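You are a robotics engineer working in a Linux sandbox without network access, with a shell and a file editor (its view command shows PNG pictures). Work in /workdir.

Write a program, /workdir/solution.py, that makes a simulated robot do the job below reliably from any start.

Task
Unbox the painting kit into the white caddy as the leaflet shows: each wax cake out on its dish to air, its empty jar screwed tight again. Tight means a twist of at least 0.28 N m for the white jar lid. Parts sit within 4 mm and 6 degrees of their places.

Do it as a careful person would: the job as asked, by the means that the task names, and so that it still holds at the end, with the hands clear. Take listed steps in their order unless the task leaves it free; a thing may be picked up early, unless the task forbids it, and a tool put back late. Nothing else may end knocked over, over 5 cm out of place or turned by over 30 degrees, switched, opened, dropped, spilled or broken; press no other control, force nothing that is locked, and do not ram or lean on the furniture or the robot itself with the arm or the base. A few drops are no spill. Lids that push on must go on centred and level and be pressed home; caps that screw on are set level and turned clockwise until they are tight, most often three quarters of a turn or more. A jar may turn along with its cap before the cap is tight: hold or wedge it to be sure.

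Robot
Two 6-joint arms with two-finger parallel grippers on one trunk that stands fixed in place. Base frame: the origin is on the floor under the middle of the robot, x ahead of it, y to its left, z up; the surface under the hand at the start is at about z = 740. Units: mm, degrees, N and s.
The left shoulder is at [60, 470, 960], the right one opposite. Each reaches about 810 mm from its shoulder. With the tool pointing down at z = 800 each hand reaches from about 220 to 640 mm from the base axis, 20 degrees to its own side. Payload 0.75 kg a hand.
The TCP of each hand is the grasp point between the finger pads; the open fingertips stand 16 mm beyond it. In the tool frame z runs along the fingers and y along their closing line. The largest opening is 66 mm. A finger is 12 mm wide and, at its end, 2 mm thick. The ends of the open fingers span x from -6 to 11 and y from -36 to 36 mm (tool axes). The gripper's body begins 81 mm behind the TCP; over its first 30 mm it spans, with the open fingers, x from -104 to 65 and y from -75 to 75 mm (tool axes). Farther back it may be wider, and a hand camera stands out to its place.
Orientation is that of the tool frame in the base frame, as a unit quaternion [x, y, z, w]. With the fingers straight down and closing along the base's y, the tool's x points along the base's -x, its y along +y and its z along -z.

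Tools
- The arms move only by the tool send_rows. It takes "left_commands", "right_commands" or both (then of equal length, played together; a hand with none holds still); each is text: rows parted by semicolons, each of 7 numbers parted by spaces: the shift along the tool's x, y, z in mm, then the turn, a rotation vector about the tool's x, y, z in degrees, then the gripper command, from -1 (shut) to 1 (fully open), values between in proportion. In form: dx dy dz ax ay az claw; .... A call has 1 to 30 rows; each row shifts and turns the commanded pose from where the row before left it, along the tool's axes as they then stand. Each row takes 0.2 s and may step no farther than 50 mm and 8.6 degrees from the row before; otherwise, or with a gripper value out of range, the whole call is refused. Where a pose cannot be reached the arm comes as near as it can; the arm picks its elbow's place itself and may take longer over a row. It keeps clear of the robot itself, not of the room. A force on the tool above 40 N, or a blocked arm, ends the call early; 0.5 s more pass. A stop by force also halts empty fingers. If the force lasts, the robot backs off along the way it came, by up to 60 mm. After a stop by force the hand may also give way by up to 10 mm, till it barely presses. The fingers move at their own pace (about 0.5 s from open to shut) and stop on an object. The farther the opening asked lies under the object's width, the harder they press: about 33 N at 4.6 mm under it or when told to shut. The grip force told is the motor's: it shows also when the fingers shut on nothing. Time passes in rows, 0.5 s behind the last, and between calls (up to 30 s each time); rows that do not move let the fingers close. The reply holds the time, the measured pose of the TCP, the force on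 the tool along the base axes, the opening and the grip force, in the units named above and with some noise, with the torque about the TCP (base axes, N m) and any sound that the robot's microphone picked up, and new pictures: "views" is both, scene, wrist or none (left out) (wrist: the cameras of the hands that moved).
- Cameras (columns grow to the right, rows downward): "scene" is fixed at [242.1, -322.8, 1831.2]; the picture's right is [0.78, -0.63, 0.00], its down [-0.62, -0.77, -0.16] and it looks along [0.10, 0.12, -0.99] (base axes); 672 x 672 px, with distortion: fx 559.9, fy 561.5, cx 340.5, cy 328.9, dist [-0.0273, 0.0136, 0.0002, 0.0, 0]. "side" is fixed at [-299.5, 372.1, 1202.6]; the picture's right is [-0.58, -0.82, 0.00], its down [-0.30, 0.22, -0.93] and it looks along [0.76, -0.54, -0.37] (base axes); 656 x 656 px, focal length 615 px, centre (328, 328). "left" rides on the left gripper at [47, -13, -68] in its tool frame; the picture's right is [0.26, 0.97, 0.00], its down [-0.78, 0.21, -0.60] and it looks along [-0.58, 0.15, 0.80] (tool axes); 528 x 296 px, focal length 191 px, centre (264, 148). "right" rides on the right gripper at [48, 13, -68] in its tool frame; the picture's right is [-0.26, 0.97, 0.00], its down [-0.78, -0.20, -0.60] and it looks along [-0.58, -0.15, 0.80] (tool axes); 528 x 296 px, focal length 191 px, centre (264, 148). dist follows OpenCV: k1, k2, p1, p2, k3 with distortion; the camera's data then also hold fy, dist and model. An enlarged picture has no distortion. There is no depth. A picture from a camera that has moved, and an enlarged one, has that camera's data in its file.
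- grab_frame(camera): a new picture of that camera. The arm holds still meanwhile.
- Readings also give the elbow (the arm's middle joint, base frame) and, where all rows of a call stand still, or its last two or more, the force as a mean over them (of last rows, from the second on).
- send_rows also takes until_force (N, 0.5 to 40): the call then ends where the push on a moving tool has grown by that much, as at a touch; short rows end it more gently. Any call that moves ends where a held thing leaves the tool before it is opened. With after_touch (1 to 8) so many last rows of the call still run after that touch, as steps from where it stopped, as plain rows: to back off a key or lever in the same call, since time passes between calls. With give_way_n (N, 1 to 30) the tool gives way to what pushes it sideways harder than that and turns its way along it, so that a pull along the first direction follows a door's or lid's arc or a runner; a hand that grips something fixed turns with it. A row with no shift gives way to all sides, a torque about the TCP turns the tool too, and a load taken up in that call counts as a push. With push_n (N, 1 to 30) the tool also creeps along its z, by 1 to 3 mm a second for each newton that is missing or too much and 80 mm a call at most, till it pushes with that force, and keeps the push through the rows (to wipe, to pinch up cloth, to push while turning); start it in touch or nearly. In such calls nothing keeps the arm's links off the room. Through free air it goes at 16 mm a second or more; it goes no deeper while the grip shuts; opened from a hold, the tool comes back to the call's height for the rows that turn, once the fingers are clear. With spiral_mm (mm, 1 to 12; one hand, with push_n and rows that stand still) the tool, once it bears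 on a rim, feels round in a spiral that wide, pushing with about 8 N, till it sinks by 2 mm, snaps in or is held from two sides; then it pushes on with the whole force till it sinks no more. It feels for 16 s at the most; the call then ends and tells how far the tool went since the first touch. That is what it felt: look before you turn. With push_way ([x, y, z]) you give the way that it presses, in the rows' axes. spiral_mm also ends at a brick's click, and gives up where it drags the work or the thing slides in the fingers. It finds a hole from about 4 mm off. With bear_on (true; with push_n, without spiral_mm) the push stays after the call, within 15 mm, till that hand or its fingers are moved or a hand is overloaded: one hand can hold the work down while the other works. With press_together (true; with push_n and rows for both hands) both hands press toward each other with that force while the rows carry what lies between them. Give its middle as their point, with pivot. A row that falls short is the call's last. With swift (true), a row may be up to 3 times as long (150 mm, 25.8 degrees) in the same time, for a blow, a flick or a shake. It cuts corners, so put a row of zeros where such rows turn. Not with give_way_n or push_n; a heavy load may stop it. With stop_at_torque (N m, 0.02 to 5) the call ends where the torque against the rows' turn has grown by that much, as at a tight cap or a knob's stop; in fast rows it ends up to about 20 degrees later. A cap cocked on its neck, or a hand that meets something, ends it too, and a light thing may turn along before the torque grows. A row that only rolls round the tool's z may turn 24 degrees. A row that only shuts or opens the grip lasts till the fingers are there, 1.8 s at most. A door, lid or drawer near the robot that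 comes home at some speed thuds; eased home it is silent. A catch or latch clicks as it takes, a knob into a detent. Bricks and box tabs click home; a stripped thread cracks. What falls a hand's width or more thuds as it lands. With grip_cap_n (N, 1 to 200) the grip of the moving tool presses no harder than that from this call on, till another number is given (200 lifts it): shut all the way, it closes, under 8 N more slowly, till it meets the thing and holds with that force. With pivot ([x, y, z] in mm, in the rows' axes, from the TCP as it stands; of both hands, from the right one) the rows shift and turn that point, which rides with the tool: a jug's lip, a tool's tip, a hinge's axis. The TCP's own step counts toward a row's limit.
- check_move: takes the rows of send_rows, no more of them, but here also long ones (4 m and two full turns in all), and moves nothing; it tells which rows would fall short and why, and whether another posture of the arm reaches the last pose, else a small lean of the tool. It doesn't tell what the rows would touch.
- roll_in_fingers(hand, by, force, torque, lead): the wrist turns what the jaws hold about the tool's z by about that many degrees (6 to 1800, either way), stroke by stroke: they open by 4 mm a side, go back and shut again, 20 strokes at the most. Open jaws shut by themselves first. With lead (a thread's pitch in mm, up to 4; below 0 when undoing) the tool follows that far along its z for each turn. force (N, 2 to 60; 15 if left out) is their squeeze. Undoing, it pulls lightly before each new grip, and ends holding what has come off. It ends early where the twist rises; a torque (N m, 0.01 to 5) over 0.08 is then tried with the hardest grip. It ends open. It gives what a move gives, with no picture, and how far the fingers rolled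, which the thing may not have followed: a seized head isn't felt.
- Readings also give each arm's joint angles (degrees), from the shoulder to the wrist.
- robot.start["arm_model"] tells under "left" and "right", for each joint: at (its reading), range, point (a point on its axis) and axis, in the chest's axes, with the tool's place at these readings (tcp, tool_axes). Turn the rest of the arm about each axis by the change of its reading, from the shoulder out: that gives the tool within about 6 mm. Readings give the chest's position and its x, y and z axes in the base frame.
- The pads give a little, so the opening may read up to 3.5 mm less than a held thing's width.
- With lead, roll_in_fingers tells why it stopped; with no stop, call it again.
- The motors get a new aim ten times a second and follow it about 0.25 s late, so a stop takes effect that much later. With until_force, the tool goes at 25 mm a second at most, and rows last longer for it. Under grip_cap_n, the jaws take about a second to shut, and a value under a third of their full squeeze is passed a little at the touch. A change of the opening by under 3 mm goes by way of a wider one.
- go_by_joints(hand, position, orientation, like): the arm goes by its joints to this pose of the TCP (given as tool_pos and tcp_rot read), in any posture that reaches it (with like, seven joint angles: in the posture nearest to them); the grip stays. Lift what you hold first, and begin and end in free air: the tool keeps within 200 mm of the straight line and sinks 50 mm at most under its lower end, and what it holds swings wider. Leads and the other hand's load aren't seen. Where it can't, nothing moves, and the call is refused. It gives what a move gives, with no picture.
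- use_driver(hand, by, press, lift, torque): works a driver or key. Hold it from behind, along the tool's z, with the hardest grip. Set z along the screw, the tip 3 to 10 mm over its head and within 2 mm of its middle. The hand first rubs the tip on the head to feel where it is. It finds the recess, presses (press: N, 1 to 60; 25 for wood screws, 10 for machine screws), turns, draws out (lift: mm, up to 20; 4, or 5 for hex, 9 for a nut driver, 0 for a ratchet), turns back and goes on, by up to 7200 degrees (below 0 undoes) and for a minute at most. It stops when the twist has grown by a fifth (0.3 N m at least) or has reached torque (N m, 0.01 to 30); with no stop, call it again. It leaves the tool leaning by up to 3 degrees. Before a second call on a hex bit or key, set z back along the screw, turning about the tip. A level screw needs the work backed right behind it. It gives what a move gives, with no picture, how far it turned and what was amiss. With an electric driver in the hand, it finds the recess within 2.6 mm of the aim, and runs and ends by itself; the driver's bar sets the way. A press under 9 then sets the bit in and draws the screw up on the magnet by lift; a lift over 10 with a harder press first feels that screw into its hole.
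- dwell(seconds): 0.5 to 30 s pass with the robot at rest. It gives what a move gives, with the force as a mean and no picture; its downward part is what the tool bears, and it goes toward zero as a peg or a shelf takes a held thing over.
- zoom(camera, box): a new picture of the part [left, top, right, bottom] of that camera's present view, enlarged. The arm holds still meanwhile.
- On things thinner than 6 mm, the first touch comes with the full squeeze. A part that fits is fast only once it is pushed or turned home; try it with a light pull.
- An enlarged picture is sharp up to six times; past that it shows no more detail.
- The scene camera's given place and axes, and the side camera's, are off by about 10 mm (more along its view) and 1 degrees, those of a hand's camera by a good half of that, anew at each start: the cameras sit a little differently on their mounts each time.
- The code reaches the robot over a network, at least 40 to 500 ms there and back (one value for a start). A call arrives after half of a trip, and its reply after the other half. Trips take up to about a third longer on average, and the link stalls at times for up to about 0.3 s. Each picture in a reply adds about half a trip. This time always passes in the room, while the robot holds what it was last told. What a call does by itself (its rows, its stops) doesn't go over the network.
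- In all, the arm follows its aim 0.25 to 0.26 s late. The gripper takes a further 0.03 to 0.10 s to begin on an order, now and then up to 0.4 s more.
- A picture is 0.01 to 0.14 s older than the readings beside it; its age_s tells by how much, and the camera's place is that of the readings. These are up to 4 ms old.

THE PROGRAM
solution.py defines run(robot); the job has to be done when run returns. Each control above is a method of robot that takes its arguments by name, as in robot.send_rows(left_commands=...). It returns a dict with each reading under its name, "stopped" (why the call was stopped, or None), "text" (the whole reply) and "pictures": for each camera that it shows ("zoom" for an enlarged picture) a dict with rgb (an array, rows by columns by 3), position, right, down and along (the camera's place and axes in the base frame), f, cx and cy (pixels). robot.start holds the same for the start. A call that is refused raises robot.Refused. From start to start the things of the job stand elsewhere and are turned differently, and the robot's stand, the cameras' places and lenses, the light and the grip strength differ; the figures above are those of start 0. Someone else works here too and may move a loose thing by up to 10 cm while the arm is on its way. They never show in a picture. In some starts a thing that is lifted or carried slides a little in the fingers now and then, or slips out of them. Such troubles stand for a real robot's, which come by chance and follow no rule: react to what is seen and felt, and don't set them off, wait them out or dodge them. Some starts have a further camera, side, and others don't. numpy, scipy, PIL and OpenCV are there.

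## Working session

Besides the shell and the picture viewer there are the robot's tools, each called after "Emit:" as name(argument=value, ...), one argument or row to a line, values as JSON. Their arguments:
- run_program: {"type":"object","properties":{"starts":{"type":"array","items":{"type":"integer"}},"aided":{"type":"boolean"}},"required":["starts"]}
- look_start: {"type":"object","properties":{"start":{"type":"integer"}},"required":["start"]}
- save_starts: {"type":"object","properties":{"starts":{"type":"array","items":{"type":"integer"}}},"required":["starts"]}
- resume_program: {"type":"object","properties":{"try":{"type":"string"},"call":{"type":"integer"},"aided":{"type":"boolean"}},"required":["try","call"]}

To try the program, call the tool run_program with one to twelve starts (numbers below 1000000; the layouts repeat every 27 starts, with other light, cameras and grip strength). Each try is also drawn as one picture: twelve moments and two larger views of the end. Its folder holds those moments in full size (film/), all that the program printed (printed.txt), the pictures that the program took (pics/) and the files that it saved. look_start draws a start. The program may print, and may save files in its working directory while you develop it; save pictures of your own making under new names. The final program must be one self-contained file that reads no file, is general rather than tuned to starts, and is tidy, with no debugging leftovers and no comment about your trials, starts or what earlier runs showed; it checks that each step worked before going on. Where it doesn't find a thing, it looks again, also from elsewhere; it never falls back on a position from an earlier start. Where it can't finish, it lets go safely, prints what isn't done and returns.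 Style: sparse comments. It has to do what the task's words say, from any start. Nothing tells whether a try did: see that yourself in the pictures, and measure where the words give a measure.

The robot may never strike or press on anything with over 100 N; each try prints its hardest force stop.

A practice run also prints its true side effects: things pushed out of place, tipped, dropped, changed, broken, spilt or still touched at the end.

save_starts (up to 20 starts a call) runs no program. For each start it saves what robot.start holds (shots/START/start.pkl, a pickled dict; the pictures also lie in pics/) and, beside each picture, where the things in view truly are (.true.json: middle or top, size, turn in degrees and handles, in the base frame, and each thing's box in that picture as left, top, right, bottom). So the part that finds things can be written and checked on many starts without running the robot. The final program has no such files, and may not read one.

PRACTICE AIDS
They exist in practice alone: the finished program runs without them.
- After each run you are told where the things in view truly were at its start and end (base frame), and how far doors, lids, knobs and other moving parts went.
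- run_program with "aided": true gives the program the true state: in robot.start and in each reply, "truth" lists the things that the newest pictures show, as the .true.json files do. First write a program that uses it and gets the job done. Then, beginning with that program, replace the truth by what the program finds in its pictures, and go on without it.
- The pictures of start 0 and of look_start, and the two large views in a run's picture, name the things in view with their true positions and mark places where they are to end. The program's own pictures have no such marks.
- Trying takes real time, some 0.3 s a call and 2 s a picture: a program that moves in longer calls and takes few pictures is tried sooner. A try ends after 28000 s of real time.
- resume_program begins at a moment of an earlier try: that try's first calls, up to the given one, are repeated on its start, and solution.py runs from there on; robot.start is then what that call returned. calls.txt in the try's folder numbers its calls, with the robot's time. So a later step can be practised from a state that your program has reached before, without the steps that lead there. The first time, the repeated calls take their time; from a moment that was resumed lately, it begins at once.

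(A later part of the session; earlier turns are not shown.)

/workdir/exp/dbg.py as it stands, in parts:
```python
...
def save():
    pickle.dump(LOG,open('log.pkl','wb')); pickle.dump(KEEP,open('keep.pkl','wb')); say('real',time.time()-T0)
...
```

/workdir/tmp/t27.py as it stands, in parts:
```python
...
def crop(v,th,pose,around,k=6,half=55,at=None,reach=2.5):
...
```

View /workdir/tmp/m.png

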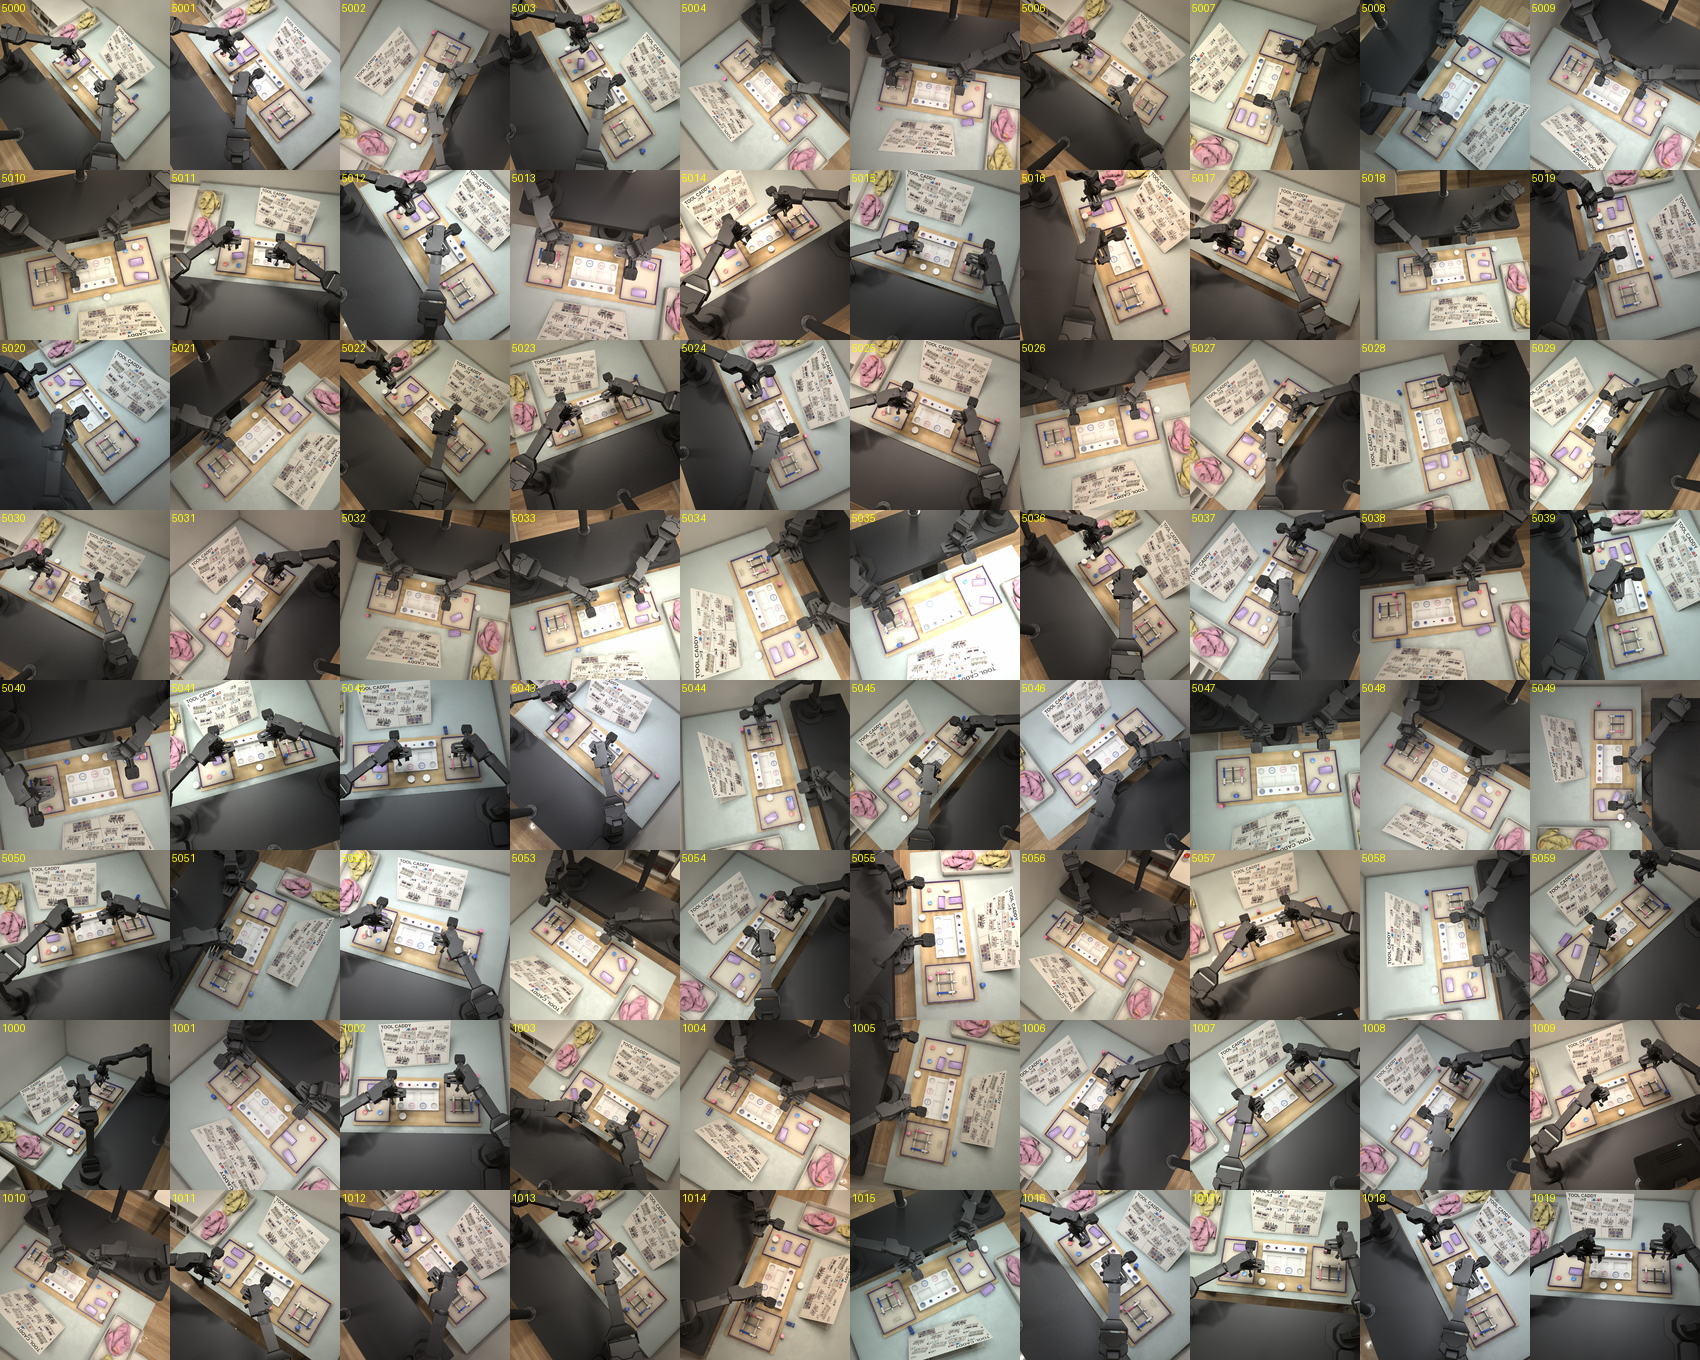

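Emit:
run_program(
  starts=[5035,5033,5052,5055,1013,5005],
)

```text
start 5035: the program ran to its end; ended at 5552 s after 2385 calls; force stops 0; side effects: none; picture: runs/048_start5035/film.png
truly, at the start (base frame, mm): wax jar middle [305.0, 35.0, 763.0], turned 51.0 degrees; pink wax cake middle [365.0, 225.0, 758.0], turned -90.0 degrees; lilac sorting tray middle [403.0, 209.0, 761.0], turned -109.0 degrees; pink placing pen middle [427.0, -333.0, 778.0], turned 90.0 degrees; pink drill tube middle [481.0, -299.0, 780.0], turned 10.0 degrees; wax jar middle [511.0, 108.0, 767.0], turned 110.0 degrees; blue wax cake middle [365.0, 129.0, 758.0], turned -90.0 degrees; lilac sorting tray middle [530.0, 202.0, 761.0], turned -118.0 degrees; blue placing pen middle [427.0, -443.0, 778.0], turned 90.0 degrees; blue drill tube middle [566.0, -395.0, 780.0], turned 48.0 degrees; guarded tweezers middle [427.0, -387.0, 774.0], turned 90.0 degrees; white jar lid middle [305.0, 35.0, 774.0], turned 51.0 degrees; white jar lid middle [511.0, 108.0, 778.0], turned 110.0 degrees; upturned carton top middle [445.0, -387.0, 763.0], turned -90.0 degrees; purple kit carton middle [445.0, 177.0, 759.0], turned -90.0 degrees; white desk caddy middle [470.0, -105.0, 775.0], turned -90.0 degrees
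truly, at the end (base frame, mm): wax jar middle [363.0, 119.0, 777.0], turned -103.0 degrees; pink wax cake middle [391.0, -55.0, 766.0], turned -166.0 degrees; lilac sorting tray middle [449.0, -28.0, 768.0], turned 91.0 degrees; pink placing pen middle [515.0, -36.0, 817.0], turned -128.0 degrees; pink drill tube middle [513.0, 16.0, 803.0], turned 7.0 degrees; wax jar middle [511.0, 108.0, 767.0], turned 110.0 degrees; blue wax cake middle [366.0, 127.0, 758.0], turned -90.0 degrees; lilac sorting tray middle [451.0, -152.0, 768.0], turned 91.0 degrees; blue placing pen middle [517.0, -140.0, 817.0], turned -111.0 degrees; blue drill tube middle [518.0, -194.0, 803.0], turned 173.0 degrees; guarded tweezers middle [516.0, -88.0, 817.0], turned -88.0 degrees; white jar lid middle [363.0, 119.0, 788.0], turned -103.0 degrees; white jar lid middle [511.0, 108.0, 778.0], turned 110.0 degrees
Trying again: the lilac tray does not go into its place
Trying again: the lilac tray does not go into its place
Trying again: the lilac tray does not go into its place
Trying again: the lilac tray does not go into its place
Trying again: the lilac tray does not go into its place
Trying again: there is no room to set the lilac tray down
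Trying again: there is no room to set the lilac tray down
Trying again: there is no room to set the lilac tray down
Trying again: the lilac tray slipped out of the fingers
Trying again: the lilac tray is not where it was thought to be
Trying again: the lilac tray is in its place already
Trying again: there is no way to lift the jar
Trying again: there is no way to lift the jar
Trying again: there is no way to lift the jar
Trying again: there is no way to lift the jar
Trying again: there is no way to lift the jar
Trying again: there is no way to lift the jar
Trying again: there is no way to lift the jar
Trying again: there is no way to lift the jar
Trying again: there is no way to lift the jar
Trying again: there is no way to lift the jar
Trying again: there is no way to lift the jar
Trying again: there is no way to lift the jar
Trying again: there is no way to take the jar to its place
Trying again: the jar is not where it was thought to be
Trying again: the jar has moved
Trying again: there is no way to take the jar to its place
Trying again: there is no way to take the jar to its place
Trying again: there is no way to take the jar to its place
Trying again: there is no way to take the jar to its place
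Trying again: there is no way to take the jar to its place
Trying again: there is no way to take the jar to its place
Trying again: there is no way to take the jar to its place
Trying again: there is no way to take the jar to its place
Trying again: there is no way to take the jar to its place
Trying again: there is no way to take the jar to its place
Trying again: there is no way to take the jar to its place
Trying again: there is no way to take the jar to its place
Trying again: there is no way to take the jar to its place
Trying again: there is no way to take the jar to its place
Trying again: the lilac tray is not where it was thought to be
Trying again: the lilac tray is not where it was thought to be
Trying again: the lilac tray has moved
Trying again: the lilac tray is not where it was thought to be
Trying again: the lilac tray is not where it was thought to be
Not done: blue wax cake, jar, jar, lilac tray, lilac tray

start 5033: the program ran to its end; ended at 705 s after 436 calls; force stops 0; side effects: none; picture: runs/048_start5033/film.png
truly, at the start (base frame, mm): wax jar middle [309.0, 312.0, 767.0], turned -15.0 degrees; pink wax cake middle [315.0, 275.0, 758.0], turned -90.0 degrees; lilac sorting tray middle [409.0, 253.0, 761.0], turned -84.0 degrees; pink placing pen middle [377.0, -283.0, 778.0], turned 90.0 degrees; pink drill tube middle [363.0, -488.0, 767.0], turned 170.0 degrees; wax jar middle [487.0, 309.0, 767.0], turned 131.0 degrees; blue wax cake middle [315.0, 179.0, 758.0], turned -90.0 degrees; lilac sorting tray middle [489.0, 219.0, 761.0], turned -95.0 degrees; blue placing pen middle [377.0, -393.0, 778.0], turned 90.0 degrees; blue drill tube middle [573.0, -237.0, 767.0], turned 9.0 degrees; guarded tweezers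 middle [377.0, -337.0, 774.0], turned 90.0 degrees; white jar lid middle [309.0, 312.0, 778.0], turned -15.0 degrees; white jar lid middle [487.0, 309.0, 778.0], turned 131.0 degrees; white desk caddy middle [420.0, -55.0, 775.0], turned -90.0 degrees; unboxing project board middle [395.0, -55.0, 744.0], turned -90.0 degrees; purple kit carton middle [395.0, 227.0, 759.0], turned -90.0 degrees
truly, at the end (base frame, mm): wax jar middle [360.0, 50.0, 771.0], turned -138.0 degrees; pink wax cake middle [359.0, -20.0, 766.0], turned 112.0 degrees; lilac sorting tray middle [418.0, -118.0, 768.0], turned 90.0 degrees; pink placing pen middle [485.0, -3.0, 817.0], turned -114.0 degrees; pink drill tube middle [485.0, 50.0, 803.0], turned 13.0 degrees; wax jar middle [359.0, -160.0, 771.0], turned -42.0 degrees; blue wax cake middle [359.0, -92.0, 766.0], turned 95.0 degrees; lilac sorting tray middle [419.0, 6.0, 768.0], turned -90.0 degrees; blue placing pen middle [485.0, -107.0, 817.0], turned -134.0 degrees; blue drill tube middle [485.0, -160.0, 803.0], turned 1.0 degrees; guarded tweezers middle [485.0, -54.0, 817.0], turned -90.0 degrees; white jar lid middle [360.0, 50.0, 782.0], turned -138.0 degrees; white jar lid middle [359.0, -160.0, 782.0], turned -42.0 degrees; purple kit carton middle [395.0, 227.0, 759.0], turned -90.0 degrees; upturned carton top middle [395.0, -338.0, 763.0], turned -90.0 degrees; unboxing project board middle [395.0, -55.0, 744.0], turned -90.0 degrees
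All parts are in the caddy, and both lids are tight.

start 5052: the program ran to its end; ended at 802 s after 452 calls; force stops 0; side effects: none; picture: runs/048_start5052/film.png
truly, at the start (base frame, mm): wax jar middle [290.0, 34.0, 763.0], turned 143.0 degrees; pink wax cake middle [316.0, 276.0, 758.0], turned -95.0 degrees; lilac sorting tray middle [401.0, 227.0, 761.0], turned -90.0 degrees; pink placing pen middle [377.0, -283.0, 778.0], turned 90.0 degrees; pink drill tube middle [553.0, -431.0, 776.0], turned 84.0 degrees; wax jar middle [340.0, 254.0, 773.0], turned -126.0 degrees; blue wax cake middle [315.0, 179.0, 758.0], turned -90.0 degrees; lilac sorting tray middle [480.0, 227.0, 761.0], turned -90.0 degrees; blue placing pen middle [377.0, -393.0, 778.0], turned 90.0 degrees; blue drill tube middle [383.0, -429.0, 780.0], turned -61.0 degrees; guarded tweezers middle [377.0, -337.0, 774.0], turned 90.0 degrees; white jar lid middle [290.0, 34.0, 774.0], turned 143.0 degrees; white jar lid middle [345.0, 244.0, 775.0], turned -126.0 degrees; upturned carton top middle [395.0, -337.0, 763.0], turned -90.0 degrees; purple kit carton middle [395.0, 227.0, 759.0], turned -90.0 degrees; white desk caddy middle [420.0, -55.0, 775.0], turned -90.0 degrees
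truly, at the end (base frame, mm): wax jar middle [360.0, 50.0, 771.0], turned -89.0 degrees; pink wax cake middle [362.0, -19.0, 766.0], turned 108.0 degrees; lilac sorting tray middle [419.0, 7.0, 768.0], turned 90.0 degrees; pink placing pen middle [486.0, -3.0, 817.0], turned -115.0 degrees; pink drill tube middle [486.0, 50.0, 803.0], turned -114.0 degrees; wax jar middle [360.0, -160.0, 771.0], turned -93.0 degrees; blue wax cake middle [359.0, -90.0, 766.0], turned 152.0 degrees; lilac sorting tray middle [418.0, -118.0, 768.0], turned 90.0 degrees; blue placing pen middle [485.0, -107.0, 817.0], turned -129.0 degrees; blue drill tube middle [485.0, -160.0, 803.0], turned 95.0 degrees; guarded tweezers middle [485.0, -55.0, 817.0], turned -90.0 degrees; white jar lid middle [360.0, 50.0, 782.0], turned -89.0 degrees; white jar lid middle [360.0, -160.0, 782.0], turned -93.0 degrees; purple kit carton middle [395.0, 227.0, 759.0], turned -90.0 degrees; upturned carton top middle [394.0, -340.0, 763.0], turned -90.0 degrees; unboxing project board middle [395.0, -55.0, 744.0], turned -90.0 degrees
All parts are in the caddy, and both lids are tight.

start 5055: the program ran to its end; ended at 1383 s after 724 calls; force stops 0; side effects: none; picture: runs/048_start5055/film.png
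truly, at the start (base frame, mm): wax jar middle [359.0, 73.0, 763.0], turned -63.0 degrees; pink wax cake middle [415.0, 275.0, 758.0], turned -90.0 degrees; lilac sorting tray middle [492.0, 177.0, 761.0], turned -97.0 degrees; pink placing pen middle [477.0, -283.0, 778.0], turned 90.0 degrees; pink drill tube middle [388.0, -307.0, 780.0], turned 90.0 degrees; wax jar middle [533.0, 268.0, 767.0], turned 37.0 degrees; blue wax cake middle [415.0, 179.0, 758.0], turned -90.0 degrees; lilac sorting tray middle [585.0, 185.0, 761.0], turned -178.0 degrees; blue placing pen middle [477.0, -393.0, 778.0], turned 90.0 degrees; blue drill tube middle [686.0, -368.0, 767.0], turned 170.0 degrees; guarded tweezers middle [477.0, -337.0, 774.0], turned 90.0 degrees; white jar lid middle [359.0, 73.0, 774.0], turned -63.0 degrees; white jar lid middle [533.0, 268.0, 778.0], turned 37.0 degrees; purple kit carton middle [495.0, 227.0, 759.0], turned -90.0 degrees; unboxing project board middle [495.0, -55.0, 744.0], turned -90.0 degrees; white desk caddy middle [520.0, -55.0, 775.0], turned -90.0 degrees
truly, at the end (base frame, mm): wax jar middle [457.0, -159.0, 771.0], turned 33.0 degrees; pink wax cake middle [458.0, -19.0, 766.0], turned 117.0 degrees; lilac sorting tray middle [518.0, 6.0, 768.0], turned -91.0 degrees; pink placing pen middle [584.0, -5.0, 817.0], turned -107.0 degrees; pink drill tube middle [584.0, 48.0, 803.0], turned -22.0 degrees; wax jar middle [458.0, 51.0, 771.0], turned -95.0 degrees; blue wax cake middle [457.0, -93.0, 766.0], turned -103.0 degrees; lilac sorting tray middle [516.0, -118.0, 768.0], turned 89.0 degrees; blue placing pen middle [583.0, -109.0, 817.0], turned -109.0 degrees; blue drill tube middle [582.0, -161.0, 803.0], turned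 -158.0 degrees; guarded tweezers middle [584.0, -57.0, 817.0], turned -91.0 degrees; white jar lid middle [457.0, -159.0, 782.0], turned 33.0 degrees; white jar lid middle [458.0, 51.0, 782.0], turned -95.0 degrees
Trying again: the blue wax cake slipped out of the fingers
Not done: blue wax cake

start 1013: the program ran to its end; ended at 681 s after 465 calls; force stops 0; side effects: none; picture: runs/048_start1013/film.png
truly, at the start (base frame, mm): wax jar middle [381.0, 259.0, 767.0], turned -158.0 degrees; pink wax cake middle [315.0, 225.0, 758.0], turned -90.0 degrees; lilac sorting tray middle [399.0, 135.0, 761.0], turned 179.0 degrees; pink placing pen middle [377.0, -333.0, 778.0], turned 90.0 degrees; pink drill tube middle [465.0, -396.0, 780.0], turned -85.0 degrees; wax jar middle [304.0, 263.0, 767.0], turned 129.0 degrees; blue wax cake middle [315.0, 129.0, 758.0], turned -90.0 degrees; lilac sorting tray middle [480.0, 177.0, 761.0], turned -90.0 degrees; blue placing pen middle [377.0, -443.0, 778.0], turned 90.0 degrees; blue drill tube middle [278.0, -363.0, 780.0], turned 118.0 degrees; guarded tweezers middle [377.0, -387.0, 774.0], turned 90.0 degrees; white jar lid middle [381.0, 259.0, 778.0], turned -158.0 degrees; white jar lid middle [304.0, 263.0, 778.0], turned 129.0 degrees; purple kit carton middle [395.0, 177.0, 759.0], turned -90.0 degrees; white desk caddy middle [420.0, -105.0, 775.0], turned -90.0 degrees; unboxing project board middle [395.0, -105.0, 744.0], turned -90.0 degrees
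truly, at the end (base frame, mm): wax jar middle [359.0, -210.0, 771.0], turned 169.0 degrees; pink wax cake middle [359.0, -69.0, 766.0], turned 150.0 degrees; lilac sorting tray middle [419.0, -44.0, 768.0], turned -90.0 degrees; pink placing pen middle [485.0, -53.0, 817.0], turned -123.0 degrees; pink drill tube middle [485.0, -1.0, 803.0], turned 139.0 degrees; wax jar middle [359.0, 1.0, 771.0], turned 29.0 degrees; blue wax cake middle [361.0, -139.0, 766.0], turned 31.0 degrees; lilac sorting tray middle [418.0, -167.0, 768.0], turned 90.0 degrees; blue placing pen middle [485.0, -157.0, 817.0], turned -147.0 degrees; blue drill tube middle [485.0, -210.0, 803.0], turned 118.0 degrees; guarded tweezers middle [485.0, -106.0, 817.0], turned -90.0 degrees; white jar lid middle [359.0, -210.0, 782.0], turned 169.0 degrees; white jar lid middle [359.0, 1.0, 782.0], turned 29.0 degrees; purple kit carton middle [395.0, 177.0, 759.0], turned -90.0 degrees; unboxing project board middle [395.0, -105.0, 744.0], turned -90.0 degrees; upturned carton top middle [395.0, -387.0, 763.0], turned -90.0 degrees
All parts are in the caddy, and both lids are tight.

start 5005: the program ran to its end; ended at 761 s after 415 calls; force stops 0; side effects: none; picture: runs/048_start5005/film.png
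truly, at the start (base frame, mm): wax jar middle [357.0, 358.0, 759.0], turned 31.0 degrees; pink wax cake middle [315.0, 275.0, 758.0], turned -90.0 degrees; lilac sorting tray middle [458.0, 222.0, 761.0], turned -56.0 degrees; pink placing pen middle [377.0, -282.0, 778.0], turned 90.0 degrees; pink drill tube middle [583.0, -421.0, 767.0], turned -59.0 degrees; wax jar middle [273.0, -66.0, 763.0], turned 29.0 degrees; blue wax cake middle [315.0, 179.0, 758.0], turned -90.0 degrees; lilac sorting tray middle [574.0, 231.0, 754.0], turned 108.0 degrees; blue placing pen middle [377.0, -392.0, 778.0], turned 90.0 degrees; blue drill tube middle [290.0, -420.0, 780.0], turned -85.0 degrees; guarded tweezers middle [377.0, -337.0, 774.0], turned 90.0 degrees; white jar lid middle [357.0, 362.0, 770.0], turned 31.0 degrees; white jar lid middle [273.0, -66.0, 774.0], turned 29.0 degrees; purple kit carton middle [395.0, 227.0, 759.0], turned -90.0 degrees; white desk caddy middle [420.0, -55.0, 775.0], turned -90.0 degrees; upturned carton top middle [395.0, -337.0, 763.0], turned -90.0 degrees
truly, at the end (base frame, mm): wax jar middle [359.0, 51.0, 771.0], turned -7.0 degrees; pink wax cake middle [358.0, -19.0, 766.0], turned 97.0 degrees; lilac sorting tray middle [419.0, 8.0, 768.0], turned 90.0 degrees; pink placing pen middle [484.0, -3.0, 817.0], turned -115.0 degrees; pink drill tube middle [484.0, 50.0, 803.0], turned 77.0 degrees; wax jar middle [359.0, -161.0, 771.0], turned -159.0 degrees; blue wax cake middle [359.0, -90.0, 766.0], turned 93.0 degrees; lilac sorting tray middle [418.0, -118.0, 768.0], turned 90.0 degrees; blue placing pen middle [485.0, -107.0, 817.0], turned -131.0 degrees; blue drill tube middle [484.0, -160.0, 803.0], turned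 168.0 degrees; guarded tweezers middle [485.0, -54.0, 817.0], turned -89.0 degrees; white jar lid middle [359.0, 51.0, 782.0], turned -7.0 degrees; white jar lid middle [359.0, -161.0, 782.0], turned -159.0 degrees; purple kit carton middle [395.0, 227.0, 759.0], turned -90.0 degrees; upturned carton top middle [395.0, -338.0, 763.0], turned -90.0 degrees; unboxing project board middle [395.0, -55.0, 744.0], turned -90.0 degrees
All parts are in the caddy, and both lids are tight.
```

```bash
cd /workdir; cmp solution.py tmp/solution_043.py && cmp solution.py runs/048_start5005/solution.py && echo "same as tested"; python3 -c "
from PIL import Image
a=[Image.open('runs/048_start%d/film.png'%n).convert('RGB') for n in (5035,5055)]
W=Image.new('RGB',(2*1000,1000))
for i,m in enumerate(a): W.paste(m.resize((1000,int(1000*m.height/m.width))),(i*1000,0))
W.crop((0,0,2000,800)).save('tmp/m.png')"
```

```text
same as tested
```

View /workdir/tmp/m.png

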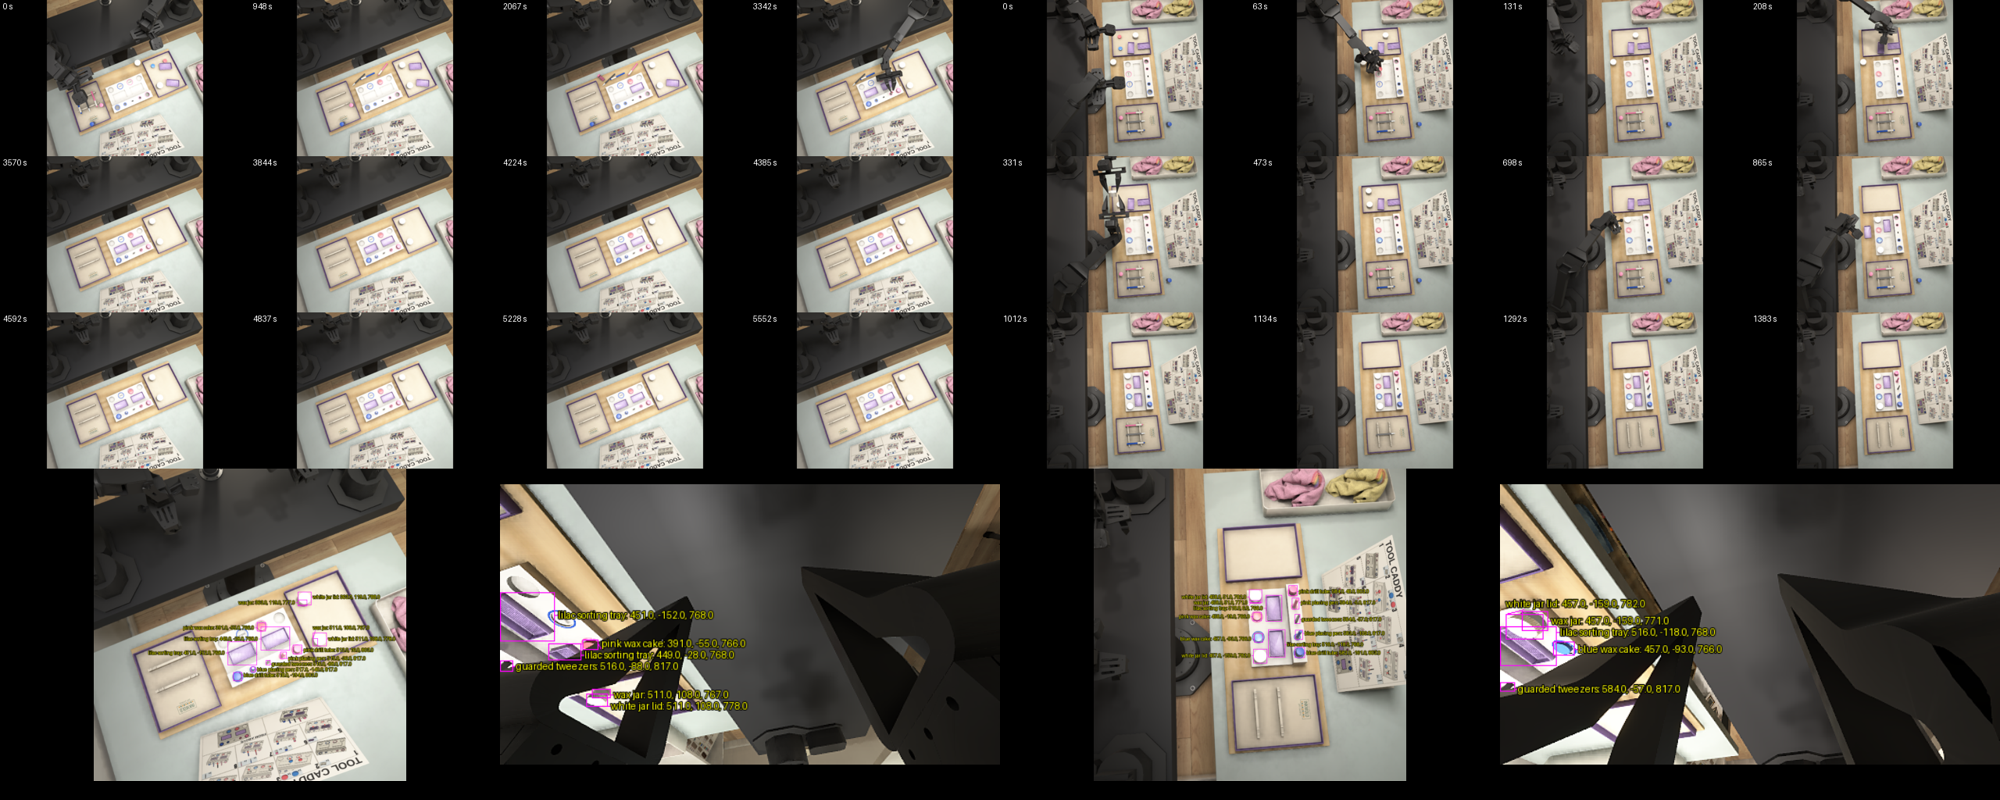

